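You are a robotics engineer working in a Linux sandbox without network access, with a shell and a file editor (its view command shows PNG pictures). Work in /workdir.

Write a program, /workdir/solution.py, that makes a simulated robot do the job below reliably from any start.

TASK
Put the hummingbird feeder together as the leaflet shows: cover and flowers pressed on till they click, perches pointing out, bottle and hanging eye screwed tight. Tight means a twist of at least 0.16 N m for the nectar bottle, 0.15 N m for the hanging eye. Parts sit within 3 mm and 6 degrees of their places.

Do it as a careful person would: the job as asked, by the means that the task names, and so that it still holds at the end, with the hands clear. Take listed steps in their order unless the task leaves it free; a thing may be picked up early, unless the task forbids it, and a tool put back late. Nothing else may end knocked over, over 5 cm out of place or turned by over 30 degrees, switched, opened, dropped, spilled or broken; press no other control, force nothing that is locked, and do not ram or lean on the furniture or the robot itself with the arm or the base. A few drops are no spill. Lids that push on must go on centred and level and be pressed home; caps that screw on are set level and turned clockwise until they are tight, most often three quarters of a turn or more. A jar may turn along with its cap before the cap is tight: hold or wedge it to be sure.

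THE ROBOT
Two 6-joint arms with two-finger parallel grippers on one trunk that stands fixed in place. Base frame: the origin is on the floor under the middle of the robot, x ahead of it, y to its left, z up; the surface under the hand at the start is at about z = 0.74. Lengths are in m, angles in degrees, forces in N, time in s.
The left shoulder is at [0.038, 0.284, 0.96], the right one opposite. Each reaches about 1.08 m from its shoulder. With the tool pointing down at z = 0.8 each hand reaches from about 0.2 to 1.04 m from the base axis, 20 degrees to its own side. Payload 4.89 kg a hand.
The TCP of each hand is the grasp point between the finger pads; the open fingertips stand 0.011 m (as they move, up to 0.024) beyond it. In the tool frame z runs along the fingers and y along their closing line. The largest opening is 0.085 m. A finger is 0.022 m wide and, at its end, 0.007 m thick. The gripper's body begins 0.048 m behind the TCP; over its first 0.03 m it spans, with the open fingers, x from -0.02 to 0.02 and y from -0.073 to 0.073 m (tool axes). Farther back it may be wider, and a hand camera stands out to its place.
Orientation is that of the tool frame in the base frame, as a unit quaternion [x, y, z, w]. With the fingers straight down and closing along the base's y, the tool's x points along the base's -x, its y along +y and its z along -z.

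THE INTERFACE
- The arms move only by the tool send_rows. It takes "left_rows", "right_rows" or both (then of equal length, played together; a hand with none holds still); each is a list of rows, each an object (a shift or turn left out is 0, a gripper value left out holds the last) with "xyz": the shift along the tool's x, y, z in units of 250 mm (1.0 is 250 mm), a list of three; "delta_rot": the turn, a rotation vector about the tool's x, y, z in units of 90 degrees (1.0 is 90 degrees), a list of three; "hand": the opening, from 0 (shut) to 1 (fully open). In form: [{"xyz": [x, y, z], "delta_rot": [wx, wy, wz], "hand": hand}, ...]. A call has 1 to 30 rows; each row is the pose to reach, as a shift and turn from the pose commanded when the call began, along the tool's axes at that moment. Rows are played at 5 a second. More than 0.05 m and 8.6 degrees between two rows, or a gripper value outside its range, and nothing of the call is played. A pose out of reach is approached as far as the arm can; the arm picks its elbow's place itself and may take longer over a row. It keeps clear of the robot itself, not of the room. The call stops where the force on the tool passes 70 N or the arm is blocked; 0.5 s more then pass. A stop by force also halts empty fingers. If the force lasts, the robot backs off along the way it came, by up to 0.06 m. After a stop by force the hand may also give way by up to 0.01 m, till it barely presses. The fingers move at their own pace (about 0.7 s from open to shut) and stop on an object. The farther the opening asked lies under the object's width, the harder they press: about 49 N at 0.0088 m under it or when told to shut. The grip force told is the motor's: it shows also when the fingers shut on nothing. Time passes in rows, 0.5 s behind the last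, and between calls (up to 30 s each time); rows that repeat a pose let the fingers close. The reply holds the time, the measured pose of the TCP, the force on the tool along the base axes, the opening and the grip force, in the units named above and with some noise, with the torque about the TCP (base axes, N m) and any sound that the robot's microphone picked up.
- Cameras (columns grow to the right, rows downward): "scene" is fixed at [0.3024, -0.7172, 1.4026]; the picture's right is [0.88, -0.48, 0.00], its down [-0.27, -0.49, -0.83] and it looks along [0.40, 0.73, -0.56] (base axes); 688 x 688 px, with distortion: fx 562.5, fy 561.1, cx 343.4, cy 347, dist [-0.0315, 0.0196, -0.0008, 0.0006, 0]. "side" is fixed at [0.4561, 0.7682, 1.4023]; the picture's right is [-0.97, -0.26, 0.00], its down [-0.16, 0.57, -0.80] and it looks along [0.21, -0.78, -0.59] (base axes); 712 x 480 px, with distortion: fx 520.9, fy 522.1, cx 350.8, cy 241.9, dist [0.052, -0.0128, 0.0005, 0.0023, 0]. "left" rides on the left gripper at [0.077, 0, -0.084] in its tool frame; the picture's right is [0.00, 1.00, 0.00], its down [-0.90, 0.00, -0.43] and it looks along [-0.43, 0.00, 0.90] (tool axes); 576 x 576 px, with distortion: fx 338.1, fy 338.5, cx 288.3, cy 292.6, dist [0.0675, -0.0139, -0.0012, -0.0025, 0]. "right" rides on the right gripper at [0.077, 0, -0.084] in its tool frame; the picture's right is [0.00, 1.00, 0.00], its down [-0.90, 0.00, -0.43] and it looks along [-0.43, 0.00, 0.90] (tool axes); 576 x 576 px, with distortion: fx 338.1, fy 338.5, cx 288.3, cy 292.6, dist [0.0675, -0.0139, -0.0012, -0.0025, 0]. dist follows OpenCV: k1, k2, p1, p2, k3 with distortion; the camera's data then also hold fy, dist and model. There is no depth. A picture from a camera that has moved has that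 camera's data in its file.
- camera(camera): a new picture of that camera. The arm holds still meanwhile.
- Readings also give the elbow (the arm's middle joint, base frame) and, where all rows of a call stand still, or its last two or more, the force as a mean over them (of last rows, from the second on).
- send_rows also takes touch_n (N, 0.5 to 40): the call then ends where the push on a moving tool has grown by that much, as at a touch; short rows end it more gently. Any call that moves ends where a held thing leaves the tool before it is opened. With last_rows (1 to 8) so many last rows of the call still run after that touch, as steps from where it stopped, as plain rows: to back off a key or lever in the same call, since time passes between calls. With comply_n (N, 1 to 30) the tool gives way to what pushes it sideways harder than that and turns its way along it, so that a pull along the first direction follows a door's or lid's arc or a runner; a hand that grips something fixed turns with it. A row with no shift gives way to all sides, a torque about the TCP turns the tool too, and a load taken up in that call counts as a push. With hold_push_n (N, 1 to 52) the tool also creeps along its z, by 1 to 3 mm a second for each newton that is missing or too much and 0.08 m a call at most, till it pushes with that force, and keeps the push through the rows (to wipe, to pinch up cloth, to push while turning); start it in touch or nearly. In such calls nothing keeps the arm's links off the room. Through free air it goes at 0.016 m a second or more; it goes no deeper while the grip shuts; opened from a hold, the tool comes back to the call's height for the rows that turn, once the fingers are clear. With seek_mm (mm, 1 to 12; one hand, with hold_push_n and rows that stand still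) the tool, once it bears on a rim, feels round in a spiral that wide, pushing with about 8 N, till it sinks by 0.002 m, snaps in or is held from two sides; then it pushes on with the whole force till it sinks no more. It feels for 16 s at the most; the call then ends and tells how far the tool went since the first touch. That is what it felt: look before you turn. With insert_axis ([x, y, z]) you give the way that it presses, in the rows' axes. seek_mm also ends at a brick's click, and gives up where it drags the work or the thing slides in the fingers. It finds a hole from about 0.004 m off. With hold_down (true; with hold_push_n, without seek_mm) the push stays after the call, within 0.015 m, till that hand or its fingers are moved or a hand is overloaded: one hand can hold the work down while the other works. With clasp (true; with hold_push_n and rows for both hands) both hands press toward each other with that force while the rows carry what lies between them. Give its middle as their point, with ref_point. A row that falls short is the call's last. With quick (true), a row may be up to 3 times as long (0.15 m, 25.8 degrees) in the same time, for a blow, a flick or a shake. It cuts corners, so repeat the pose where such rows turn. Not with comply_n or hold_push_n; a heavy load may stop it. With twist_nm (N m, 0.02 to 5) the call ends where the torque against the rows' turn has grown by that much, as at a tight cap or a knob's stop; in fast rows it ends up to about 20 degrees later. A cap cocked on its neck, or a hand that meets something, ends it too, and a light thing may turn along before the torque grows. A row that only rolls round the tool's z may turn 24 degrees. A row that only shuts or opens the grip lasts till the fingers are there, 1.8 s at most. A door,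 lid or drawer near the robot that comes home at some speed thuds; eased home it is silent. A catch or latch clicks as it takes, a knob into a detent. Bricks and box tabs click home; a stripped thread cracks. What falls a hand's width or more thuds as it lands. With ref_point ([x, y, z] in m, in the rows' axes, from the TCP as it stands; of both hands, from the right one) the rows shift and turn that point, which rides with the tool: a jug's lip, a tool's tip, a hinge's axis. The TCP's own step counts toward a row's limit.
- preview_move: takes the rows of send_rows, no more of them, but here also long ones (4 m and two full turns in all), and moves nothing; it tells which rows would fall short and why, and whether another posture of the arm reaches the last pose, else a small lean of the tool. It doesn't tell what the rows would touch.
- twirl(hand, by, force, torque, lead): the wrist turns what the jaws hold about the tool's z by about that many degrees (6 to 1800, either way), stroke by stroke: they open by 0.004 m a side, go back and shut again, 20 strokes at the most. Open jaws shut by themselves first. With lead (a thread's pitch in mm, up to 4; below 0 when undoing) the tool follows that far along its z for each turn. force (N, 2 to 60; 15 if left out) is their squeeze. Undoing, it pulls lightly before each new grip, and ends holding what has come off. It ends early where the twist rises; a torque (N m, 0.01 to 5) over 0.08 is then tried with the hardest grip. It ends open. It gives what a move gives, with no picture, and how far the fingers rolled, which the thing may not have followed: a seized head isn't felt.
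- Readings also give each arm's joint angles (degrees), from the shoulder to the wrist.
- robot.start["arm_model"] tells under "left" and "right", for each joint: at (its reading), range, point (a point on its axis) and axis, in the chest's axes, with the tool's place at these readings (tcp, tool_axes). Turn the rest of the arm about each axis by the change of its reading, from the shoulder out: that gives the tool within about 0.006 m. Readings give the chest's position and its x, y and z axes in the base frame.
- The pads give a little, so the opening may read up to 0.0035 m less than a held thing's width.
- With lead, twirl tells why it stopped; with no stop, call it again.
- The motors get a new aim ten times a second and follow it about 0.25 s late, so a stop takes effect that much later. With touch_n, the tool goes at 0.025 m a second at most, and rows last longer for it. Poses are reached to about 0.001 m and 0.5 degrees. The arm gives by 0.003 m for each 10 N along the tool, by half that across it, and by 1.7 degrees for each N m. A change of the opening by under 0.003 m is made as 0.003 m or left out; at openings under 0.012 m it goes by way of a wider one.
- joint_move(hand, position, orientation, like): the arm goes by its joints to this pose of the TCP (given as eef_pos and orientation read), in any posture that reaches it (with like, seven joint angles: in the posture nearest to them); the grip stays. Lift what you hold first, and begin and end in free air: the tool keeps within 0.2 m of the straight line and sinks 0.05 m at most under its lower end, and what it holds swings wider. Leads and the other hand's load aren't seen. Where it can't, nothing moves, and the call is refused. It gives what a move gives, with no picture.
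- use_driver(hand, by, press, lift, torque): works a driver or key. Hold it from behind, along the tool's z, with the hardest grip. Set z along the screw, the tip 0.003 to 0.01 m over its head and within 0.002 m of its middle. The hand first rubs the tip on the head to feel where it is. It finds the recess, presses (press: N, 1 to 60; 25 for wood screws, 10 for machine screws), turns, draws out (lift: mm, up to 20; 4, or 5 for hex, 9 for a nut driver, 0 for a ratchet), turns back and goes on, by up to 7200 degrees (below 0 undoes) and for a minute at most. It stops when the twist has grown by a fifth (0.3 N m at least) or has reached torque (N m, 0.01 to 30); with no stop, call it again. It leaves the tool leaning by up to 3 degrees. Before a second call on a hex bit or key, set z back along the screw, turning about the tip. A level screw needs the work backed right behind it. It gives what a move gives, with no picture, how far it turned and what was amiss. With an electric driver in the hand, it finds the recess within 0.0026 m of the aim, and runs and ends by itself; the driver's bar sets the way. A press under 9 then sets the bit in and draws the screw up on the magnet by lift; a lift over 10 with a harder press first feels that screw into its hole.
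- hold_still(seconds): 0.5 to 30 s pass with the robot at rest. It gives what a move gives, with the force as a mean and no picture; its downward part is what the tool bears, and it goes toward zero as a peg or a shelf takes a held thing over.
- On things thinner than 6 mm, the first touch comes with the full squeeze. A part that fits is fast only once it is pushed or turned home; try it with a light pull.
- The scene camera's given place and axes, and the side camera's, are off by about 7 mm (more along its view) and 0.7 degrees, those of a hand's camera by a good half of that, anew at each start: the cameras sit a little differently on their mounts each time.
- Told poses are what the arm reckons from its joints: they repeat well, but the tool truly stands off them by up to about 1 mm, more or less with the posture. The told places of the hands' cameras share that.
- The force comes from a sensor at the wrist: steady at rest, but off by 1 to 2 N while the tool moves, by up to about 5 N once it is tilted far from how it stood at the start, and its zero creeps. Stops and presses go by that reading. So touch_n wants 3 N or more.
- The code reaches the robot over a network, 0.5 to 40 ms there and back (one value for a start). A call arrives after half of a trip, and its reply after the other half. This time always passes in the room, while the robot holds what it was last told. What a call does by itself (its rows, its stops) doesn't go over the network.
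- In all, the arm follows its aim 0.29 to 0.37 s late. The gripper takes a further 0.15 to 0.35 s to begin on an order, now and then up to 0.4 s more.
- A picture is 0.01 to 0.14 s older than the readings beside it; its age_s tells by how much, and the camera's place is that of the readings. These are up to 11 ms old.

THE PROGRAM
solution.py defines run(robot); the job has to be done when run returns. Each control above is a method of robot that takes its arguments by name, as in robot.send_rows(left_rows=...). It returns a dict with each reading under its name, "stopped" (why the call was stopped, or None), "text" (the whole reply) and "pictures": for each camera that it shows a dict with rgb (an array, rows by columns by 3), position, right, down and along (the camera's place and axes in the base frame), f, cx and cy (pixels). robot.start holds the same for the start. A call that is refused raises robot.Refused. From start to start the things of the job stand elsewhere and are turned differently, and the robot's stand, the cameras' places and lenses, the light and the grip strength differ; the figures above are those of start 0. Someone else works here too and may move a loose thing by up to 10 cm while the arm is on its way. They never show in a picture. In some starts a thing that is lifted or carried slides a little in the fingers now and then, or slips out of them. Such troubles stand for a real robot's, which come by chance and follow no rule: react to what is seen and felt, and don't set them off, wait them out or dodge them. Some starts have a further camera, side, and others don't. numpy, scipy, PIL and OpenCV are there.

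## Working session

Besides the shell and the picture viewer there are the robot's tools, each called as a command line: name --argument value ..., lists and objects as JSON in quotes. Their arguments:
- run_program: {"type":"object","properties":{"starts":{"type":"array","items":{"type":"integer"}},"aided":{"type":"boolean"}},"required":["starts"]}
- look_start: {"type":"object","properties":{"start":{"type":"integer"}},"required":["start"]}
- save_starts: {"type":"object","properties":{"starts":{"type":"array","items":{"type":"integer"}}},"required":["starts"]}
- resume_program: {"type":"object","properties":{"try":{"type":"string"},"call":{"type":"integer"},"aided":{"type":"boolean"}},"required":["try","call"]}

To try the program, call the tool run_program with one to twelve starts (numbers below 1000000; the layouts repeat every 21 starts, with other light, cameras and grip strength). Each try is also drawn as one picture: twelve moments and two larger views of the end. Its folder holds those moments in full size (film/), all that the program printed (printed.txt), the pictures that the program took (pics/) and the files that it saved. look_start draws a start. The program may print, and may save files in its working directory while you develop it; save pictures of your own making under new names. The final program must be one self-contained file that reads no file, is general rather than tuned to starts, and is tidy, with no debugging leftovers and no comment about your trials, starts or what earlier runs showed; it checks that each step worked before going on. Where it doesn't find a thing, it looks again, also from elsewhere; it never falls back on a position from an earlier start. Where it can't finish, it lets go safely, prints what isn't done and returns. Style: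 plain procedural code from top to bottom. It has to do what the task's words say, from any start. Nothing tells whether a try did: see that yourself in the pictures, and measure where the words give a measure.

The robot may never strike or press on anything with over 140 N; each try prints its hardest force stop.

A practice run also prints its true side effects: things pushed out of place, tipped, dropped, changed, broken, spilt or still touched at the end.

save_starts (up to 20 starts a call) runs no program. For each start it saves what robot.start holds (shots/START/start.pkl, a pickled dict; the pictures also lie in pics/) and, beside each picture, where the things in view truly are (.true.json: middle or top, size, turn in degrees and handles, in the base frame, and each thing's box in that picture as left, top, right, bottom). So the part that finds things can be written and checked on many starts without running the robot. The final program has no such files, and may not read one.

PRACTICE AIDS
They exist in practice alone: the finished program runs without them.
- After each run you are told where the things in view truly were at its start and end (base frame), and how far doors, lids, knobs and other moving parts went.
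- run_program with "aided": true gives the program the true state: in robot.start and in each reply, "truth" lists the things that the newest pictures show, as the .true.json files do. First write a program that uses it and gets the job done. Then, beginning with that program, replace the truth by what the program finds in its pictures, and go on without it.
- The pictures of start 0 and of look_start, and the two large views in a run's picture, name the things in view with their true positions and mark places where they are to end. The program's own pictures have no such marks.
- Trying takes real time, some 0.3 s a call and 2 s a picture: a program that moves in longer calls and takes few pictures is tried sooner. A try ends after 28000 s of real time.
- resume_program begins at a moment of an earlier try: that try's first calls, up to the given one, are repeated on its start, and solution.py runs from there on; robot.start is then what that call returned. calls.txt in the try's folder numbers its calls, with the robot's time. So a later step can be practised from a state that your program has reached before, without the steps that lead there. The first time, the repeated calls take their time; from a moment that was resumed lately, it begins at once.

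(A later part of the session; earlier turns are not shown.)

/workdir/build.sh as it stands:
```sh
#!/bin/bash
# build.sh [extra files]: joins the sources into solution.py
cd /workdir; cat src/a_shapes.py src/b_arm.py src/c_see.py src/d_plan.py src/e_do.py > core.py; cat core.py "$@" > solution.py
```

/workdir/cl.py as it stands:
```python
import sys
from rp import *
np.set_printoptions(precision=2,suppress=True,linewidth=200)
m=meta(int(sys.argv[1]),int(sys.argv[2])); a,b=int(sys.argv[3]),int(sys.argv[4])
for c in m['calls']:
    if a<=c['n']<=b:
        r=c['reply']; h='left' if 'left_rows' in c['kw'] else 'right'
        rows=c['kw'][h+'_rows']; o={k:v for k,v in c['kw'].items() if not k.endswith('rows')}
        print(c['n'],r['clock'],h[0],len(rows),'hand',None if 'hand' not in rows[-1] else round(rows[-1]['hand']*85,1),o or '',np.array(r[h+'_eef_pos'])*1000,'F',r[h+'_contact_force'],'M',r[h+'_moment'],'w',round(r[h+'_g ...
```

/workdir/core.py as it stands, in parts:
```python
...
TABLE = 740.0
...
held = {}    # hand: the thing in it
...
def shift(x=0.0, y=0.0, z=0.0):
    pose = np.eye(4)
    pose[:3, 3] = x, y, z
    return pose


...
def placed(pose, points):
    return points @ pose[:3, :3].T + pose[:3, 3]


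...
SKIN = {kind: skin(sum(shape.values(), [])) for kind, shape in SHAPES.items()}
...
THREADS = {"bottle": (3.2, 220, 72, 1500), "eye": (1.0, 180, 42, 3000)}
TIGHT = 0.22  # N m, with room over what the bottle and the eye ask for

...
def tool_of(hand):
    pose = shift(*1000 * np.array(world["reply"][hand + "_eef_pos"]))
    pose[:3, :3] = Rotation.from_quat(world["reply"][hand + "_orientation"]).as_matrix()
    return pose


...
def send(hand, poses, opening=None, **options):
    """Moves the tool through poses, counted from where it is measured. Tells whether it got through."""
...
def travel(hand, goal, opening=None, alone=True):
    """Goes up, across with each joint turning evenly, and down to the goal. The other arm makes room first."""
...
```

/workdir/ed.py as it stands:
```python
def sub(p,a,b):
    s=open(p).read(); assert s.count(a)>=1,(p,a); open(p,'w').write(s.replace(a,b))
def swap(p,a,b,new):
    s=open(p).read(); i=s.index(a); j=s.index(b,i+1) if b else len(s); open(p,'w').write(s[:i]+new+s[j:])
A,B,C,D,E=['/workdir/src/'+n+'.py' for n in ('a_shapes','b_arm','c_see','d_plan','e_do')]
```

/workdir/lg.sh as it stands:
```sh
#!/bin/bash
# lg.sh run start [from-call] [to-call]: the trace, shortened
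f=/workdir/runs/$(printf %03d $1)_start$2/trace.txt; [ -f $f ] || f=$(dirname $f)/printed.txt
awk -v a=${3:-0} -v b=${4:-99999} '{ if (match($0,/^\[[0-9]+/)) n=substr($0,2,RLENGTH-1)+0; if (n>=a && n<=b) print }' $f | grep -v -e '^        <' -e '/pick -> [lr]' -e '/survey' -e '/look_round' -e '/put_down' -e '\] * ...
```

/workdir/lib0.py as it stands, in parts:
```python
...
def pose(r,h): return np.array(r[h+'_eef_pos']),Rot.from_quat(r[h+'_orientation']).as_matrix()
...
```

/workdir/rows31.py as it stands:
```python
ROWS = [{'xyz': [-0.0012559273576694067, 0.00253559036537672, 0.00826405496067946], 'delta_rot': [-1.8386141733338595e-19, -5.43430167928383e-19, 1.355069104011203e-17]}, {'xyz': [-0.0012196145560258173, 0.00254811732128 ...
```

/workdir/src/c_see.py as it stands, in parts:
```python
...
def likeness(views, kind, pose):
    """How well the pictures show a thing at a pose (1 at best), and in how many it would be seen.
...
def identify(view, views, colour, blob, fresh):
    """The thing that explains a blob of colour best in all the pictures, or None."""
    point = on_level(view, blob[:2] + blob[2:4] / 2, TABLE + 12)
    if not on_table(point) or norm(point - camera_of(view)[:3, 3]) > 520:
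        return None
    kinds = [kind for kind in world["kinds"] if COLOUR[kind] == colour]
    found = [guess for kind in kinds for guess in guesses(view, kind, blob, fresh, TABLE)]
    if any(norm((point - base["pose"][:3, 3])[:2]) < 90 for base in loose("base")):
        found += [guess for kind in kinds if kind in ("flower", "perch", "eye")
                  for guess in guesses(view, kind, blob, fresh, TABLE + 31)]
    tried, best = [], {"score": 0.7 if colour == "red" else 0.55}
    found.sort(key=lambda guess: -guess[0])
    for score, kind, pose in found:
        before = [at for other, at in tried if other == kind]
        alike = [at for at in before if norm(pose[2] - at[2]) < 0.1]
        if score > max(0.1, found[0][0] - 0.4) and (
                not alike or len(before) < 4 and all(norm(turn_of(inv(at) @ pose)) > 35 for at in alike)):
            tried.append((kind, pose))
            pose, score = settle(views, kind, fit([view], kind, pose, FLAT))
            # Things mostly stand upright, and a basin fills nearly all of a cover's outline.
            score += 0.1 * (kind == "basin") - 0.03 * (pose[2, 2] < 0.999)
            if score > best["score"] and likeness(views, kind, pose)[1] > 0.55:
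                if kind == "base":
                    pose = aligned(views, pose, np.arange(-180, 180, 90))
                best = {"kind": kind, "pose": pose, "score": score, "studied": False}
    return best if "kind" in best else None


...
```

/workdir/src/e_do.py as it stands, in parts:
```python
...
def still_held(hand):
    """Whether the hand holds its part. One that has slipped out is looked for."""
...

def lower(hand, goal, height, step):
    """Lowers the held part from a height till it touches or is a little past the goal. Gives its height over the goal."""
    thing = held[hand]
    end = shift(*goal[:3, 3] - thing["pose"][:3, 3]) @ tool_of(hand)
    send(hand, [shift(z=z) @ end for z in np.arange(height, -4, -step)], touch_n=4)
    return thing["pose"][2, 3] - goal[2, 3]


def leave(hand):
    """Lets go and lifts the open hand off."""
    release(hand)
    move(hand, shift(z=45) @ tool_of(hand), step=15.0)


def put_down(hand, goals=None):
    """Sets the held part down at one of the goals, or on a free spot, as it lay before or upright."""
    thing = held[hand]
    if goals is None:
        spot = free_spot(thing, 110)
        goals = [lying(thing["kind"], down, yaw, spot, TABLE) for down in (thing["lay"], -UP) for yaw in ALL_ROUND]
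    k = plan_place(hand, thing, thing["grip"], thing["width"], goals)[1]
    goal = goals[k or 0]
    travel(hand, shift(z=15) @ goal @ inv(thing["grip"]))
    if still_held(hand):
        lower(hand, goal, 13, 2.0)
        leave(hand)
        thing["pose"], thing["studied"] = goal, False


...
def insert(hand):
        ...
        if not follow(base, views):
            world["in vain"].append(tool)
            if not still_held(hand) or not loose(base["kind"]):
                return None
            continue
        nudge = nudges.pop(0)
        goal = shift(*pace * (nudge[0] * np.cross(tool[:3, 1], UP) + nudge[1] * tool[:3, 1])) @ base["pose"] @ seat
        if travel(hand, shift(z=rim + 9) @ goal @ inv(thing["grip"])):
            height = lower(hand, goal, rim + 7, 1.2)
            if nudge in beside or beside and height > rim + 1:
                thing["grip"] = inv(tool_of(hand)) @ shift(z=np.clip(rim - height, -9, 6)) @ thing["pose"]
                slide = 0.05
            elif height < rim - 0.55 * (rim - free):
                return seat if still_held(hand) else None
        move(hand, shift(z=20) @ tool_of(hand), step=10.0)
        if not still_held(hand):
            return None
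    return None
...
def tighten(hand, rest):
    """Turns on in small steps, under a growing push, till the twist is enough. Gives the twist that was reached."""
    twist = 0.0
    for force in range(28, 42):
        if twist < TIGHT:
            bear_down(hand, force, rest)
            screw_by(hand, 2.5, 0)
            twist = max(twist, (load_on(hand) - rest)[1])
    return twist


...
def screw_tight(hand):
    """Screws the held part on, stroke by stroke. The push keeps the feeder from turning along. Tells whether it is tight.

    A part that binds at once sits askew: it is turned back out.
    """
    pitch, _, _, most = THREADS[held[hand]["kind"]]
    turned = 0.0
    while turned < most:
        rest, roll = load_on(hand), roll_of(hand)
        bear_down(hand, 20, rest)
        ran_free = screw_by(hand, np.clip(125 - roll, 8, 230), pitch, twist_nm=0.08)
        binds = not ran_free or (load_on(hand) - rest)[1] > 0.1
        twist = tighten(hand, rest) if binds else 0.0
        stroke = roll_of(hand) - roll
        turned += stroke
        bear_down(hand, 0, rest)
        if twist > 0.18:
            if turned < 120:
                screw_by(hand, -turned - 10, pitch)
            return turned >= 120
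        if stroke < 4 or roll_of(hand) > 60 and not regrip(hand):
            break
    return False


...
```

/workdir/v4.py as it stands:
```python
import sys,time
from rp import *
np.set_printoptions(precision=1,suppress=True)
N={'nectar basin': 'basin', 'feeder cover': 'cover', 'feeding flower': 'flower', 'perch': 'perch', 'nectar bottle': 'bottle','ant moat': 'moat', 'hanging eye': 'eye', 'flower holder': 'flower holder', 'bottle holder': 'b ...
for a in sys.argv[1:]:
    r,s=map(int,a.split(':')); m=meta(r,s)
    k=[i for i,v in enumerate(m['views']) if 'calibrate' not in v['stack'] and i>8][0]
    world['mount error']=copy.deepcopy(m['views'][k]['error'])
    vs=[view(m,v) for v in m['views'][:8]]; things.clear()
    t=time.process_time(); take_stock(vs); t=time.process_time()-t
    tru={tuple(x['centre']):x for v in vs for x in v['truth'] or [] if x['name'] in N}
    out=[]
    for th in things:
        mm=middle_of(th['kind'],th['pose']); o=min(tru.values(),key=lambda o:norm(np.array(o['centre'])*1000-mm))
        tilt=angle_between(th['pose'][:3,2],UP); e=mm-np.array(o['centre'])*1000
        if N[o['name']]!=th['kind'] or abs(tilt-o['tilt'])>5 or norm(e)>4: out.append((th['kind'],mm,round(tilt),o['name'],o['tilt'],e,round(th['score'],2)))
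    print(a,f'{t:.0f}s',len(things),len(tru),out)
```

resume_program --try "030_start31" --call 321 --aided true

```text
start 31: the program ran to its end; ended at 642 s after 1 calls; force stops 1, the hardest at 337 N; side effects: hf perch0 on the floor; hf perch1 on the floor; hf bottle is still touched; picture: runs/031_start31/film.png
truly, at the start (base frame, m): nectar basin middle [0.764, 0.047, 0.754], turned 39.0 degrees; perch middle [0.612, 0.122, 0.754], turned 166.0 degrees; perch middle [0.641, 0.243, 0.754], turned -161.0 degrees; perch middle [0.614, 0.346, 0.754], turned -133.0 degrees; perch middle [0.73, 0.49, 0.754], turned 28.0 degrees; ant moat middle [0.918, -0.236, 0.748], turned 40.0 degrees; feeder cover middle [0.885, 0.284, 0.754], turned -38.0 degrees; feeding flower middle [0.67, -0.223, 0.751], turned 101.0 degrees; feeding flower middle [0.691, -0.103, 0.751], turned -70.0 degrees; feeding flower middle [0.84, -0.086, 0.751], turned 46.0 degrees; feeding flower middle [0.884, -0.001, 0.751], turned 151.0 degrees; nectar bottle middle [0.784, -0.337, 0.768], turned -133.0 degrees; hanging eye middle [0.96, 0.123, 0.747], turned 131.0 degrees; flower holder middle [0.755, -0.165, 0.747], turned -90.0 degrees; bottle holder middle [0.94, -0.11, 0.753], turned -90.0 degrees
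truly, at the end (base frame, m): nectar basin middle [0.551, -0.032, 0.721], turned 62.0 degrees; perch middle [0.568, 0.099, 0.786], turned -82.0 degrees; perch middle [0.34, 0.14, 0.016], turned -173.0 degrees; perch middle [0.832, 0.025, 0.771], turned -116.0 degrees; perch middle [0.542, -0.409, 0.764], turned 49.0 degrees; ant moat middle [0.557, -0.031, 0.935], turned 69.0 degrees; feeder cover middle [0.567, -0.032, 0.817], turned -67.0 degrees; feeding flower middle [0.609, -0.014, 0.822], turned 111.0 degrees; feeding flower middle [0.55, 0.01, 0.817], turned -64.0 degrees; feeding flower middle [0.585, -0.073, 0.821], turned 160.0 degrees; feeding flower middle [0.526, -0.049, 0.816], turned 105.0 degrees; nectar bottle middle [0.562, -0.031, 0.878], turned -128.0 degrees; hanging eye middle [0.96, 0.123, 0.747], turned 131.0 degrees; flower holder middle [0.755, -0.165, 0.747], turned -90.0 degrees; bottle holder middle [0.94, -0.11, 0.753], turned -90.0 degrees
638.0 [0.5635, -0.0308, 0.9304] [0.2, 0.1, 0.0] [0.0, 0.04, -0.03] 0.0534 None []
642.5 [0.568, -0.0238, 0.9201] [1.0, -0.5, -2.0] [0.11, 0.08, -0.02] 0.0558 stopped in row 20 (right hand): the force on the tool passed its limit at 337 N (the readings are from after the stop); the commanded pose is now the measured one ['heard: pop, thud, thud, thud, thud']
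```

```bash
cd /workdir && cat rows31.py > solution.py; cat >> solution.py <<'E'
def show(r):
    print(r['clock'], round(r['right_eef_pos'][2]*1000-909.7,1), r['right_contact_force'], r['right_moment'], r['right_gripper_width'], (r['stopped'] or '')[:70], [l for l in r['text'].splitlines() if 'heard' in l])
def run(robot):
    show(robot.send_rows(right_rows=ROWS[:5], touch_n=4))
    for k in range(17):
        r=robot.send_rows(right_rows=[{'xyz':[0,0,1/250]}]*2); show(r)
        if r['stopped'] or r['right_contact_force'][2]>6: break
        if k in (3,10): print([(t['name'],t['centre'],t['tilt']) for t in robot.camera(camera='right')['truth'] if t['name'] in('ant moat','nectar bottle','nectar basin')])
E
```

```text
(no output)
```

resume_program --try "030_start31" --call 321 --aided true

```text
start 31: the program ran to its end; ended at 657 s after 20 calls; force stops 0; side effects: hf moat is still touched; picture: runs/032_start31/film.png
truly, at the start (base frame, m): nectar basin middle [0.764, 0.047, 0.754], turned 39.0 degrees; perch middle [0.612, 0.122, 0.754], turned 166.0 degrees; perch middle [0.641, 0.243, 0.754], turned -161.0 degrees; perch middle [0.614, 0.346, 0.754], turned -133.0 degrees; perch middle [0.73, 0.49, 0.754], turned 28.0 degrees; ant moat middle [0.918, -0.236, 0.748], turned 40.0 degrees; feeder cover middle [0.885, 0.284, 0.754], turned -38.0 degrees; feeding flower middle [0.67, -0.223, 0.751], turned 101.0 degrees; feeding flower middle [0.691, -0.103, 0.751], turned -70.0 degrees; feeding flower middle [0.84, -0.086, 0.751], turned 46.0 degrees; feeding flower middle [0.884, -0.001, 0.751], turned 151.0 degrees; nectar bottle middle [0.784, -0.337, 0.768], turned -133.0 degrees; hanging eye middle [0.96, 0.123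, 0.747], turned 131.0 degrees; flower holder middle [0.755, -0.165, 0.747], turned -90.0 degrees; bottle holder middle [0.94, -0.11, 0.753], turned -90.0 degrees
truly, at the end (base frame, m): nectar basin middle [0.562, -0.031, 0.754], turned 41.0 degrees; perch middle [0.527, 0.051, 0.772], turned 114.0 degrees; perch middle [0.481, -0.067, 0.772], turned -156.0 degrees; perch middle [0.644, 0.005, 0.771], turned 24.0 degrees; perch middle [0.598, -0.112, 0.772], turned -66.0 degrees; ant moat middle [0.563, -0.03, 0.892], turned 61.0 degrees; feeder cover middle [0.562, -0.031, 0.773], turned -66.0 degrees; feeding flower middle [0.603, -0.013, 0.775], turned 112.0 degrees; feeding flower middle [0.544, 0.011, 0.775], turned -63.0 degrees; feeding flower middle [0.58, -0.072, 0.775], turned 161.0 degrees; feeding flower middle [0.521, -0.049, 0.775], turned 106.0 degrees; nectar bottle middle [0.562, -0.031, 0.834], turned -114.0 degrees; hanging eye middle [0.96, 0.123, 0.747], turned 131.0 degrees; flower holder middle [0.755, -0.165, 0.747], turned -90.0 degrees; bottle holder middle [0.94, -0.11, 0.753], turned -90.0 degrees
639.6 14.4 [0.0, 0.2, 0.0] [-0.01, 0.02, -0.01] 0.0534  []
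640.6 13.3 [0.0, 0.6, 0.2] [-0.07, 0.01, -0.01] 0.0534  []
641.7 12.2 [0.1, 0.3, 0.2] [-0.02, 0.03, 0.0] 0.0534  []
642.7 11.0 [0.0, 0.3, 0.6] [-0.04, 0.01, 0.0] 0.0534  []
643.7 10.2 [0.3, 0.7, 0.0] [-0.1, 0.04, -0.01] 0.0534  []
[('nectar basin', [0.562, -0.031, 0.754], 0), ('ant moat', [0.563, -0.03, 0.903], 1), ('nectar bottle', [0.562, -0.031, 0.834], 0)]
644.8 9.2 [0.1, 0.0, 0.0] [-0.01, 0.04, -0.01] 0.0534  []
645.8 8.0 [-0.1, 0.2, 0.4] [-0.03, 0.0, 0.01] 0.0534  []
646.8 7.0 [0.1, 0.1, 0.1] [0.0, 0.01, 0.01] 0.0534  []
647.8 5.8 [0.1, -0.1, -0.3] [0.02, 0.03, -0.01] 0.0534  []
648.8 4.9 [0.2, 0.3, -0.2] [-0.03, 0.03, -0.02] 0.0534  []
649.8 3.7 [-0.1, 0.2, -0.2] [-0.02, -0.02, -0.01] 0.0534  []
650.8 2.7 [0.4, 0.3, 0.0] [-0.05, 0.07, 0.0] 0.0534  []
[('nectar basin', [0.562, -0.031, 0.754], 0), ('ant moat', [0.563, -0.03, 0.896], 1), ('nectar bottle', [0.562, -0.031, 0.834], 0)]
651.9 1.6 [0.3, 0.4, 0.5] [-0.04, 0.04, -0.01] 0.0534  []
652.9 0.7 [0.2, 0.1, 0.2] [-0.01, 0.03, -0.02] 0.0534  []
653.9 -0.6 [-0.3, 0.4, 0.2] [-0.04, -0.04, -0.02] 0.0534  []
654.9 -1.1 [0.7, 0.5, 1.3] [-0.04, 0.07, -0.02] 0.0534  []
655.9 -1.1 [0.5, 0.2, 2.9] [-0.03, 0.07, -0.01] 0.0534  []
656.9 -1.1 [0.1, 0.0, 4.9] [-0.05, 0.08, -0.01] 0.0534  []
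```

```bash
cd /workdir && cat rows31.py > solution.py; cat >> solution.py <<'E'
def show(r):
    print(r['clock'], round(r['right_eef_pos'][2]*1000-909.7,1), r['right_contact_force'], r['right_moment'], r['right_gripper_width'], (r['stopped'] or '')[:70], [l for l in r['text'].splitlines() if 'heard' in l])
def run(robot):
    show(robot.send_rows(right_rows=ROWS[:17], touch_n=4))
    for k in range(10):
        r=robot.send_rows(right_rows=[{'xyz':[0,0,1.2/250]}]); show(r)
        if r['stopped'] or r['right_contact_force'][2]>16: break
E
```

```text
(no output)
```

resume_program --try "030_start31" --call 321

```text
start 31: the program ran to its end; ended at 650 s after 11 calls; force stops 0; side effects: hf moat is still touched; picture: runs/033_start31/film.png
truly, at the start (base frame, m): nectar basin middle [0.764, 0.047, 0.754], turned 39.0 degrees; perch middle [0.612, 0.122, 0.754], turned 166.0 degrees; perch middle [0.641, 0.243, 0.754], turned -161.0 degrees; perch middle [0.614, 0.346, 0.754], turned -133.0 degrees; perch middle [0.73, 0.49, 0.754], turned 28.0 degrees; ant moat middle [0.918, -0.236, 0.748], turned 40.0 degrees; feeder cover middle [0.885, 0.284, 0.754], turned -38.0 degrees; feeding flower middle [0.67, -0.223, 0.751], turned 101.0 degrees; feeding flower middle [0.691, -0.103, 0.751], turned -70.0 degrees; feeding flower middle [0.84, -0.086, 0.751], turned 46.0 degrees; feeding flower middle [0.884, -0.001, 0.751], turned 151.0 degrees; nectar bottle middle [0.784, -0.337, 0.768], turned -133.0 degrees; hanging eye middle [0.96, 0.123, 0.747], turned 131.0 degrees; flower holder middle [0.755, -0.165, 0.747], turned -90.0 degrees; bottle holder middle [0.94, -0.11, 0.753], turned -90.0 degrees
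truly, at the end (base frame, m): nectar basin middle [0.562, -0.031, 0.754], turned 41.0 degrees; perch middle [0.527, 0.051, 0.772], turned 114.0 degrees; perch middle [0.481, -0.067, 0.772], turned -156.0 degrees; perch middle [0.644, 0.005, 0.772], turned 24.0 degrees; perch middle [0.598, -0.112, 0.772], turned -66.0 degrees; ant moat middle [0.563, -0.03, 0.892], turned 61.0 degrees; feeder cover middle [0.562, -0.031, 0.773], turned -66.0 degrees; feeding flower middle [0.603, -0.013, 0.775], turned 112.0 degrees; feeding flower middle [0.544, 0.011, 0.775], turned -63.0 degrees; feeding flower middle [0.58, -0.072, 0.775], turned 161.0 degrees; feeding flower middle [0.521, -0.049, 0.775], turned 106.0 degrees; nectar bottle middle [0.562, -0.031, 0.834], turned -114.0 degrees; hanging eye middle [0.96, 0.123, 0.747], turned 131.0 degrees; flower holder middle [0.755, -0.165, 0.747], turned -90.0 degrees; bottle holder middle [0.94, -0.11, 0.753], turned -90.0 degrees
642.0 -0.2 [0.1, 0.4, -0.2] [-0.04, 0.01, -0.02] 0.0534  []
642.9 -1.0 [0.0, -0.3, 2.7] [0.05, 0.02, -0.01] 0.0534  []
643.7 -1.0 [-0.4, -0.7, 5.1] [0.06, 0.02, -0.01] 0.0534  []
644.5 -1.0 [-0.6, -0.8, 7.5] [0.04, 0.05, -0.01] 0.0534  []
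645.3 -1.0 [-1.2, -1.1, 9.5] [0.04, 0.02, -0.01] 0.0534  []
646.1 -1.2 [-1.3, -1.3, 11.4] [0.04, 0.05, -0.01] 0.0534  []
646.9 -2.4 [-1.4, -0.8, 11.2] [0.0, -0.01, -0.01] 0.0534  []
647.7 -3.7 [-1.4, -0.6, 11.2] [-0.02, -0.01, -0.01] 0.0534  []
648.5 -4.7 [0.5, 0.0, 10.9] [0.01, 0.03, -0.02] 0.0534  []
649.3 -6.3 [0.0, 0.1, 10.7] [-0.03, -0.01, -0.02] 0.0534  []
650.1 -7.5 [0.5, -0.2, 10.8] [0.03, 0.05, -0.03] 0.0534  []
```

```bash
cd /workdir && python cl.py 28 0 430 436 | cut -c1-170; cat > solution.py <<'E'
import numpy as np
def show(r):
    print(r['clock'], round(r['left_contact_force'][2],1), r['left_moment'][2], r['left_joint angles'][6], r['left_gripper_width'], (r['stopped'] or '')[:70], [l for l in r['text'].splitlines() if 'heard' in l])
def base(robot):
    print([(t['name'],t['yaw']) for t in robot.camera(camera='left')['truth'] if t['name'] in('hanging eye','nectar bottle','feeder cover')])
def run(robot):
    r=robot.start; show(r); base(robot)
    for k in range(24):
        miss=min(34+2*k,58)-r['left_contact_force'][2]
        if abs(miss)>3: r=robot.send_rows(left_rows=[{'xyz':[0,0,miss/2.3/250]}]*2)
        r=robot.send_rows(left_rows=[{'delta_rot':[0,0,2.5/90]}]*3); show(r)
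        if k%6==5: base(robot)
        if r['stopped']: break
E
```

```text
430 833.7 l 2 hand None  [571.9 -11.2 936.1] F [-4.8, 3.2, 29.8] M [0.14, 0.23, 0.18] w 7.1 49.1 roll -32.6 
431 834.7 l 2 hand None  [571.9 -11.2 936.1] F [-5.2, 3.3, 29.8] M [0.13, 0.2, 0.19] w 7.1 48.5 roll -35.0 
432 835.7 l 2 hand None  [572.  -11.3 936.1] F [-5.6, 3.9, 33.9] M [0.13, 0.24, 0.13] w 7.1 48.9 roll -35.1 
433 836.8 l 2 hand None  [572.  -11.3 936.1] F [-6.2, 4.3, 33.6] M [0.08, 0.19, 0.21] w 7.1 49.1 roll -37.2 
434 837.8 l 2 hand None  [572.1 -11.3 936.2] F [-0.4, 1.0, 3.8] M [-0.24, -0.23, 0.05] w 7.1 49.3 roll -37.8 
435 838.8 l 2 hand None  [571.4 -10.7 936.3] F [0.4, -0.4, -0.4] M [-0.19, -0.22, 0.03] w 7.1 48.2 roll -37.9 
436 840.2 l 2 hand 14.8  [571.4 -10.7 936.2] F [-0.4, 0.2, -0.7] M [-0.04, -0.08, -0.01] w 14.3 0.1 roll -37.9 
```

resume_program --try "028_start0" --call 434 --aided true

```text
start 0: the program ran to its end; ended at 877 s after 38 calls; force stops 0; side effects: hf eye is still touched; picture: runs/034_start0/film.png
truly, at the start (base frame, m): nectar basin middle [0.715, -0.027, 0.754], turned 3.0 degrees; perch middle [0.617, -0.163, 0.754], turned -125.0 degrees; perch middle [0.692, 0.08, 0.754], turned -19.0 degrees; perch middle [0.587, 0.345, 0.754], turned 158.0 degrees; perch middle [0.886, 0.312, 0.754], turned 180.0 degrees; ant moat middle [0.903, 0.077, 0.748], turned 119.0 degrees; feeder cover middle [0.737, 0.212, 0.754], turned -87.0 degrees; feeding flower middle [0.861, -0.089, 0.751], turned 107.0 degrees; feeding flower middle [0.869, -0.311, 0.751], turned 94.0 degrees; feeding flower middle [0.843, -0.37, 0.751], turned 21.0 degrees; feeding flower middle [0.649, -0.23, 0.751], turned 84.0 degrees; nectar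 bottle middle [0.897, -0.245, 0.768], turned -68.0 degrees; hanging eye middle [0.843, -0.156, 0.747], turned 140.0 degrees; flower holder middle [0.755, -0.265, 0.747], turned -90.0 degrees
truly, at the end (base frame, m): nectar basin middle [0.574, -0.012, 0.754], turned -9.0 degrees; perch middle [0.641, -0.07, 0.771], turned -41.0 degrees; perch middle [0.516, -0.079, 0.771], turned -131.0 degrees; perch middle [0.632, 0.056, 0.772], turned 49.0 degrees; perch middle [0.507, 0.046, 0.771], turned 139.0 degrees; ant moat middle [0.574, -0.013, 0.892], turned 69.0 degrees; feeder cover middle [0.574, -0.012, 0.773], turned -131.0 degrees; feeding flower middle [0.54, 0.017, 0.775], turned 107.0 degrees; feeding flower middle [0.603, 0.022, 0.775], turned 92.0 degrees; feeding flower middle [0.545, -0.046, 0.775], turned 19.0 degrees; feeding flower middle [0.608, -0.041, 0.775], turned 62.0 degrees; nectar bottle middle [0.574, -0.012, 0.834], turned -155.0 degrees; hanging eye middle [0.574, -0.012, 0.91], turned 55.0 degrees; flower holder middle [0.755, -0.265, 0.747], turned -90.0 degrees
837.8 3.8 0.05 -37.8 0.0071  []
[('feeder cover', -108.0), ('nectar bottle', -131.0), ('hanging eye', 114.0)]
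840.1 31.2 0.23 -40.0 0.0071  []
842.3 35.2 0.26 -42.5 0.0071  []
843.5 35.3 0.27 -44.9 0.0071  []
845.8 39.3 0.28 -47.6 0.0071  []
847.0 39.5 0.31 -50.1 0.0071  []
849.3 43.9 0.31 -52.6 0.0071  []
[('feeder cover', -109.0), ('nectar bottle', -134.0), ('hanging eye', 99.0)]
850.6 43.0 0.31 -54.8 0.0071  []
852.8 46.9 0.33 -57.5 0.0071  []
855.1 49.0 0.32 -59.8 0.0071  []
856.3 49.5 0.33 -62.4 0.0071  []
858.6 53.3 0.33 -65.0 0.0071  []
859.8 53.2 0.34 -67.5 0.0071  []
[('feeder cover', -114.0), ('nectar bottle', -139.0), ('hanging eye', 85.0)]
862.1 57.3 0.36 -70.1 0.0071  []
863.3 56.9 0.37 -72.5 0.0071  []
864.5 56.9 0.37 -75.0 0.0071  []
865.8 57.5 0.36 -77.4 0.0071  []
867.0 46.2 0.34 -80.1 0.0071  []
869.2 57.2 0.34 -82.5 0.0071  []
[('feeder cover', -122.0), ('nectar bottle', -146.0), ('hanging eye', 70.0)]
870.5 56.9 0.35 -85.0 0.0071  []
871.7 57.0 0.35 -87.4 0.0071  []
873.0 57.2 0.36 -89.8 0.0071  []
874.2 56.6 0.35 -92.5 0.0071  []
875.4 56.7 0.35 -94.9 0.0071  []
876.6 56.6 0.35 -97.4 0.0071  []
[('feeder cover', -131.0), ('nectar bottle', -155.0), ('hanging eye', 55.0)]
```

```bash
cd /workdir && cat > q.py <<'E'
from ed import *
sub(A,'TIGHT = 0.22  # N m, with room over what the bottle and the eye ask for','TIGHT = 0.26  # N m, with room over what the bottle and the eye ask for')
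sub(E,'for force in range(28, 42):','for force in range(30, 48):')
sub(E,'if twist > 0.18:','if twist > 0.2:')
swap(E,'def lower(hand','def leave','''def lower(hand, goal, step, past=4.0):
    """Lowers the held part till it touches or is so far past the goal. Gives its height over the goal."""
    thing = held[hand]
    way = goal[:3, 3] - thing["pose"][:3, 3]
    end = shift(*way) @ tool_of(hand)
    send(hand, [shift(z=z) @ end for z in np.arange(-way[2] - 2, -past, -step)], touch_n=4)
    return thing["pose"][2, 3] - goal[2, 3]


''')
swap(E,'''    travel(hand, shift(z=15) @ goal @ inv(thing["grip"]))''','''        leave(hand)
        thing["pose"], thing["studied"]''','''    if not travel(hand, shift(z=15) @ goal @ inv(thing["grip"])):
        goal = shift(z=TABLE - placed(thing["pose"], SKIN[thing["kind"]])[:, 2].min()) @ thing["pose"]
    if still_held(hand):
        lower(hand, goal, 2.0)
''')
sub(E,'''            height = lower(hand, goal, rim + 7, 1.2)
''','''            # The thin moat isn't pushed onto its seat: it slides down the last bit by itself.
            height = lower(hand, goal, 1.2, -1.5 if kind == "moat" else 4.0)
''')
sub(C,'''            if score > best["score"] and likeness(views, kind, pose)[1] > 0.55:
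''','''            # At the back it takes two pictures to tell a part from its drawing on the leaflet.
            if score > best["score"] and likeness(views, kind, pose)[1] > (1.2 if pose[0, 3] > 990 else 0.55):
''')
E
python q.py && ./build.sh dbg.py && (python v4.py 30:16 30:17 30:19 30:20 30:14 > o1.txt 2>&1 &  python v4.py 30:28 30:18 30:34 29:2 29:6 > o2.txt 2>&1; wait); cat o1.txt o2.txt | cut -c1-260; for s in 11 12 14 16 17 18 19 20 25 28 34; do echo "--- $s"; ./lg.sh 30 $s 85 | grep -e '!!' -e 'False' -e 'None $' -e 'put_down' | grep -v -e 'heard: snap' -e 'forget' -e 'screw_by' -e site_basin -e 'row 4 (left hand): the held' | cut -c1-110 | head -14; done
```

```text
30:16 5s 15 15 []
30:17 4s 15 15 []
30:19 4s 15 15 [('bottle', array([ 866. , -428.8,  768. ]), 90, 'nectar bottle', 90, array([ 3. , -2.8,  0. ]), np.float64(0.78))]
30:20 4s 15 15 []
30:14 5s 15 15 []
30:28 4s 15 15 [('flower', array([ 601.2, -399.6,  751.1]), 180, 'feeding flower', 0, array([ 0.2, -0.6,  0.1]), np.float64(0.85))]
30:18 5s 15 15 []
30:34 6s 15 15 []
29:2 5s 15 15 []
29:6 4s 15 15 []
--- 11
--- 12
[106|190s] put_down right #24
[271|491s] !! stopped in row 7 (left hand): the held thing left the tool; the commanded pose is now the measur
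[279|512s] /insert -> None 
--- 14
--- 16
[233|459s] put_down right
[237|469s] /pick -> None 
--- 17
[165|292s] take right <flower [1005.8 -284.5 751.1]> 12.80 -> False opening 0.0
[173|306s] /pick -> None 
[201|367s] !! stopped in row 12 (left hand): the force on the tool changed by as much as was asked; the comman
[345|681s] put_down right
[350|700s] /pick -> None 
--- 18
[155|299s] /press_home -> False 
[155|299s] /press_home -> False 
[193|400s] /press_home -> False 
[193|400s] /press_home -> False 
--- 19
[106|207s] !! stopped in row 5 (left hand): the held thing left the tool; the commanded pose is now the measur
[336|691s] put_down right
[340|702s] /pick -> None 
--- 20
[306|637s] !! stopped in row 26 (right hand): the held thing left the tool; the commanded pose is now the meas
[310|648s] add <flower [615.2 105.2 782.1]> -> False 0.64 err[-2.8 -0.8 7.1]
[310|648s] follow <base [612.9 61.8 763.5]> -> False like[0.0, 0.0] err[-0.1 -0.2 0.]
[318|667s] /insert -> None 
--- 25
[171|317s] take right <flower [913.3 -33.1 751.2]> 12.80 -> False opening 0.0
[179|331s] /pick -> None 
--- 28
[248|481s] put_down left
[253|497s] /pick -> None 
--- 34
[134|237s] !! stopped in row 16 (right hand): the force on the tool changed by as much as was asked; the comma
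[174|308s] !! stopped in row 16 (right hand): the force on the tool changed by as much as was asked; the comma
```

```bash
cd /workdir && ./lg.sh 30 18 136 240 | cut -c1-150 | grep -v forget; echo; ./lg.sh 30 20 296 335 | cut -c1-150; echo; python cl.py 30 18 152 158 | cut -c1-170
```

```text
[140|257s] !! None ['heard: snap']
[141|260s] /press_home -> True 
[143|262s] follow <base [781.1 121.5 763.5]> -> True like[0.93, 0.91] err[0.1 0.5 0.]
[143|262s] === MOUNT flower cpu 12 
[143|262s] plan_pick 2 48 (right <flower [989.3 -249.7 751.2]> pinch(w13 low0 l15) 28.80) 14.2s
[145|279s] follow <flower [989.6 -248.9 751.2]> -> True like[0.85, 1.0] err[0.6 0.1 0.2]
[148|285s] take right <flower [989.6 -248.9 751.2]> 12.80 -> True opening 12.7
[151|290s] measure_grip flower moved [-0.1 0.3 0.6] [0.2 -1.3 0.8] [0.86, 0.78] err[1.4 -0.2 -0.8]
[151|290s] follow <base [781.1 121.6 763.5]> -> True like[0.91, 0.9] err[0.1 0.6 0.]
[153|296s] lower right [766.5 164.1 764.] 15 1.20 -> 0.97 load[1.7, 0.02]
[153|296s] /insert -> [0. 45. 24.] 
[155|299s] /press_home -> False 
[155|299s] /press_home -> False 
[155|299s] look_round [767.3 164.2 750.]
[162|317s] add <flower [768.1 162.7 777.1]> -> True 0.85 err[1.1 -1.3 0.1]
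[162|317s] === MOUNT flower cpu 28 
[162|317s] plan_pick 2 48 (left <flower [768.1 162.7 777.1]> pinch(w13 low0 l0) 28.80) 10.3s
[164|333s] follow <flower [767.9 162.8 777.1]> -> True like[0.93, 1.0] err[0.9 -1.2 0.1]
[167|338s] take left <flower [767.9 162.8 777.1]> 12.80 -> True opening 12.7
[170|342s] measure_grip flower moved [-0. -0.1 0.8] [0. -0.2 1.6] [0.94, 0.66] err[1.8 -0.4 -0.6] tilt1
[170|342s] follow <base [782. 120.3 763.5]> -> True like[0.93, 0.92] err[1. -0.7 0.]
[172|347s] lower left [824.7 134.6 764.] 15 1.20 -> 0.87 load[1.8, 0.02]
[172|347s] /insert -> [45. 0. 24.] 
[177|355s] !! None ['heard: snap']
[178|357s] /press_home -> True 
[180|359s] follow <base [782.9 119.8 763.5]> -> True like[0.95, 0.88] err[0.9 -1.2 0.]
[180|359s] === MOUNT flower cpu 39 
[180|359s] plan_pick 1 24 (right <flower [934. -282.9 751.2]> pinch(w13 low0 l15) 28.80) 6.2s
[183|375s] follow <flower [933.9 -283.1 751.2]> -> True like[0.85, 1.0] err[0.9 -0.1 0.2]
[186|387s] take right <flower [933.9 -283.1 751.2]> 12.80 -> True opening 12.7
[189|392s] measure_grip flower moved [-0.1 0.4 0.5] [0.3 -1.4 1.] [0.89, 0.79] err[0.5 1.1 -0.7]
[189|392s] follow <base [781.7 121.5 763.5]> -> True like[0.92, 0.87] err[-0.3 0.5 0.]
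[191|397s] lower right [767.7 164.3 764.] 15 1.20 -> 0.76 load[1.9, 0.0]
[191|397s] /insert -> [0. 45. 24.] 
[193|400s] /press_home -> False 
[193|400s] /press_home -> False 
[193|400s] look_round [768.3 164.7 750.]
[200|418s] add <flower [768.9 163.5 776.9]> -> True 0.85 err[0.9 -0.5 -0.1]
[200|418s] === MOUNT flower cpu 52 
[200|418s] plan_pick 1 24 (left <flower [768.9 163.5 776.9]> pinch(w13 low0 l0) 28.80) 0.9s
[202|424s] follow <flower [768.7 163.5 776.9]> -> True like[0.92, 1.0] err[0.7 -0.5 -0.1]
[205|430s] take left <flower [768.7 163.5 776.9]> 12.80 -> True opening 13.2
[208|433s] measure_grip flower moved [0. -0.2 1.1] [0. 0.1 -0.3] [0.92, 0.7] err[1.2 -0.1 -1.] tilt2
[208|433s] follow <base [782.8 120.3 763.5]> -> True like[0.91, 0.89] err[0.8 -0.7 0.]
[210|439s] lower left [769.2 163.2 764.] 15 1.20 -> 0.80 load[2.3, 0.03]
[210|439s] /insert -> [0. 45. 24.] 
[215|446s] !! None ['heard: snap']
[216|448s] /press_home -> True 
[218|450s] follow <base [783.3 120.4 763.5]> -> True like[0.95, 0.83] err[1.3 -0.6 0.]
[218|450s] === MOUNT perch cpu 54 
[218|450s] plan_pick 4 4 (left <perch [685.1 327.8 754.]> pinch(w12 low0 l0) 28) 0.1s
[220|453s] follow <perch [684.4 327.5 754.]> -> True like[0.86, 1.0] err[1.4 -0.5 -0.]
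[223|459s] take left <perch [684.4 327.5 754.]> 12 -> True opening 12.0
[226|464s] measure_grip perch moved [0.1 -0.1 0.1] [0. 0.5 0.9] [0.86, 0.91] err[0.2 -1.8 0.3]
[226|464s] follow <base [783.1 120.2 763.5]> -> True like[0.92, 0.78] err[1.1 -0.8 0.]
[228|470s] lower left [762. 187. 759.] 19 1.20 -> -0.26 load[2.2, -0.01]
[228|470s] /insert -> [0. 70. 19.] 
[232|476s] follow <base [783.8 119.7 763.5]> -> True like[0.94, 0.82] err[1.8 -1.3 0.]
[232|476s] === MOUNT perch cpu 54 
[232|476s] plan_pick 3 3 (right <perch [644.5 137.9 754.]> pinch(w12 low0 l0) 28) 0.2s
[235|487s] follow <perch [644. 138.4 754.]> -> True like[0.87, 1.0] err[-0. -0.6 0.]
[238|493s] take right <perch [644. 138.4 754.]> 12 -> True opening 12.0

[296|610s] follow <base [612.9 61.8 763.5]> #2 -> True like[0.95, 0.96] err[-0.1 -0.2 0.]
[296|610s] === MOUNT moat cpu 19 
[296|610s] plan_pick 1 24 (right <moat [996.6 -63.3 748.2]> pinch(w54 low0 l30) 70) 1.8s
[300|628s] follow <moat [996.7 -63.1 748.2]> -> True like[0.98, 1.0] err[0.7 -1.1 0.2]
[303|635s] take right <moat [996.7 -63.1 748.2]> 54 -> True opening 53.6
[305|637s] measure_grip moat moved [-0.4 -0.4 0.5] [0. -0.5 0.] [0.98, 1.0] err[0.3 -1. -0.7]
[305|637s] forget <base [612.9 61.8 763.5]> -> None 
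[305|637s] look_round [612.9 61.8 750.]
[306|637s] !! stopped in row 26 (right hand): the held thing left the tool; the commanded pose is now the measured one ['heard: thud']
[310|648s] add <base [614. 60.6 763.5]> -> True 0.98 err[1. -1.4 0.]
[310|648s] add <moat [775.1 193.2 748.2]> -> True 0.94 err[1.1 -1.8 0.2]
[310|648s] add <flower [615.2 105.2 782.1]> -> False 0.64 err[-2.8 -0.8 7.1]
[310|648s] follow <base [612.9 61.8 763.5]> -> False like[0.0, 0.0] err[-0.1 -0.2 0.]
[311|650s] forget <moat [609.4 81.4 934.2] z[0.08, -0.5, 0.86]> -> None 
[311|650s] look_round [609.4 81.4 750.]
[318|667s] /insert -> None 
[318|667s] === MOUNT moat cpu 25 
[318|667s] plan_pick 1 24 (left <moat [775.1 193.2 748.2]> pinch(w54 low0 l0) 70) 0.1s
[320|674s] follow <moat [773.3 195.2 748.2]> -> True like[0.99, 1.0] err[-0.7 0.2 0.2]
[323|680s] take left <moat [773.3 195.2 748.2]> 54 -> True opening 53.3
[326|684s] measure_grip moat moved [0. -0.5 -0.] [0.1 0.6 0.2] [0.93, 1.0] err[-0.3 -0.2 0.2]
[326|684s] follow <base [612.8 61.5 763.5]> -> True like[0.99, 0.38] err[-0.2 -0.5 0.]
[328|691s] lower left [612.8 61.5 885.] 19 1.20 -> -0.45 load[1.6, 0.0]
[328|691s] /insert -> [0. 0. 145.] 
[332|696s] follow <base [613.8 61.8 763.5]> -> True like[0.94, 0.47] err[0.8 -0.2 0.]
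[334|701s] follow <base [613.2 61.9 763.5]> #2 -> True like[0.96, 0.96] err[0.2 -0.1 0.]
[334|701s] === MOUNT eye cpu 25 
[334|701s] plan_pick 1 24 (right <eye [962.8 -367.2 747.2] z[0.8, -0.58, -0.14]> pinch(w16 low1 l75) 32) 0.1s

152 292.1 r 5 hand None  [764.  162.9 820. ] F [-0.9, -1.2, 0.5] M [0.15, -0.08, 0.03] w 12.7 41.7 roll 12.5 
153 296.1 r 16 hand None {'touch_n': 4} [764.4 163.  804.1] F [-0.7, -0.7, 1.7] M [0.08, -0.05, 0.02] w 12.7 41.4 roll 12.5 stopped in row 16 (right hand): the force on t
154 297.5 r 2 hand 20.7  [764.5 163.  804.1] F [-0.3, -0.5, 0.6] M [0.05, 0.0, 0.02] w 21.1 0.1 roll 12.5 
155 299.0 r 4 hand None  [764.1 163.  848.9] F [-0.3, -0.4, 0.1] M [0.05, -0.03, -0.01] w 21.1 0.0 roll 12.5 
156 305.8 r 30 hand None  [ 431.1 -521.2 1026.1] F [0.7, -0.4, 0.7] M [0.05, 0.1, 0.01] w 21.1 0.0 roll -35.9 
157 309.4 l 15 hand 85.0  [773.4 195.2 890.4] F [0.6, -0.6, 0.5] M [0.09, 0.1, 0.02] w 85.2 0.0 roll -92.8 
```

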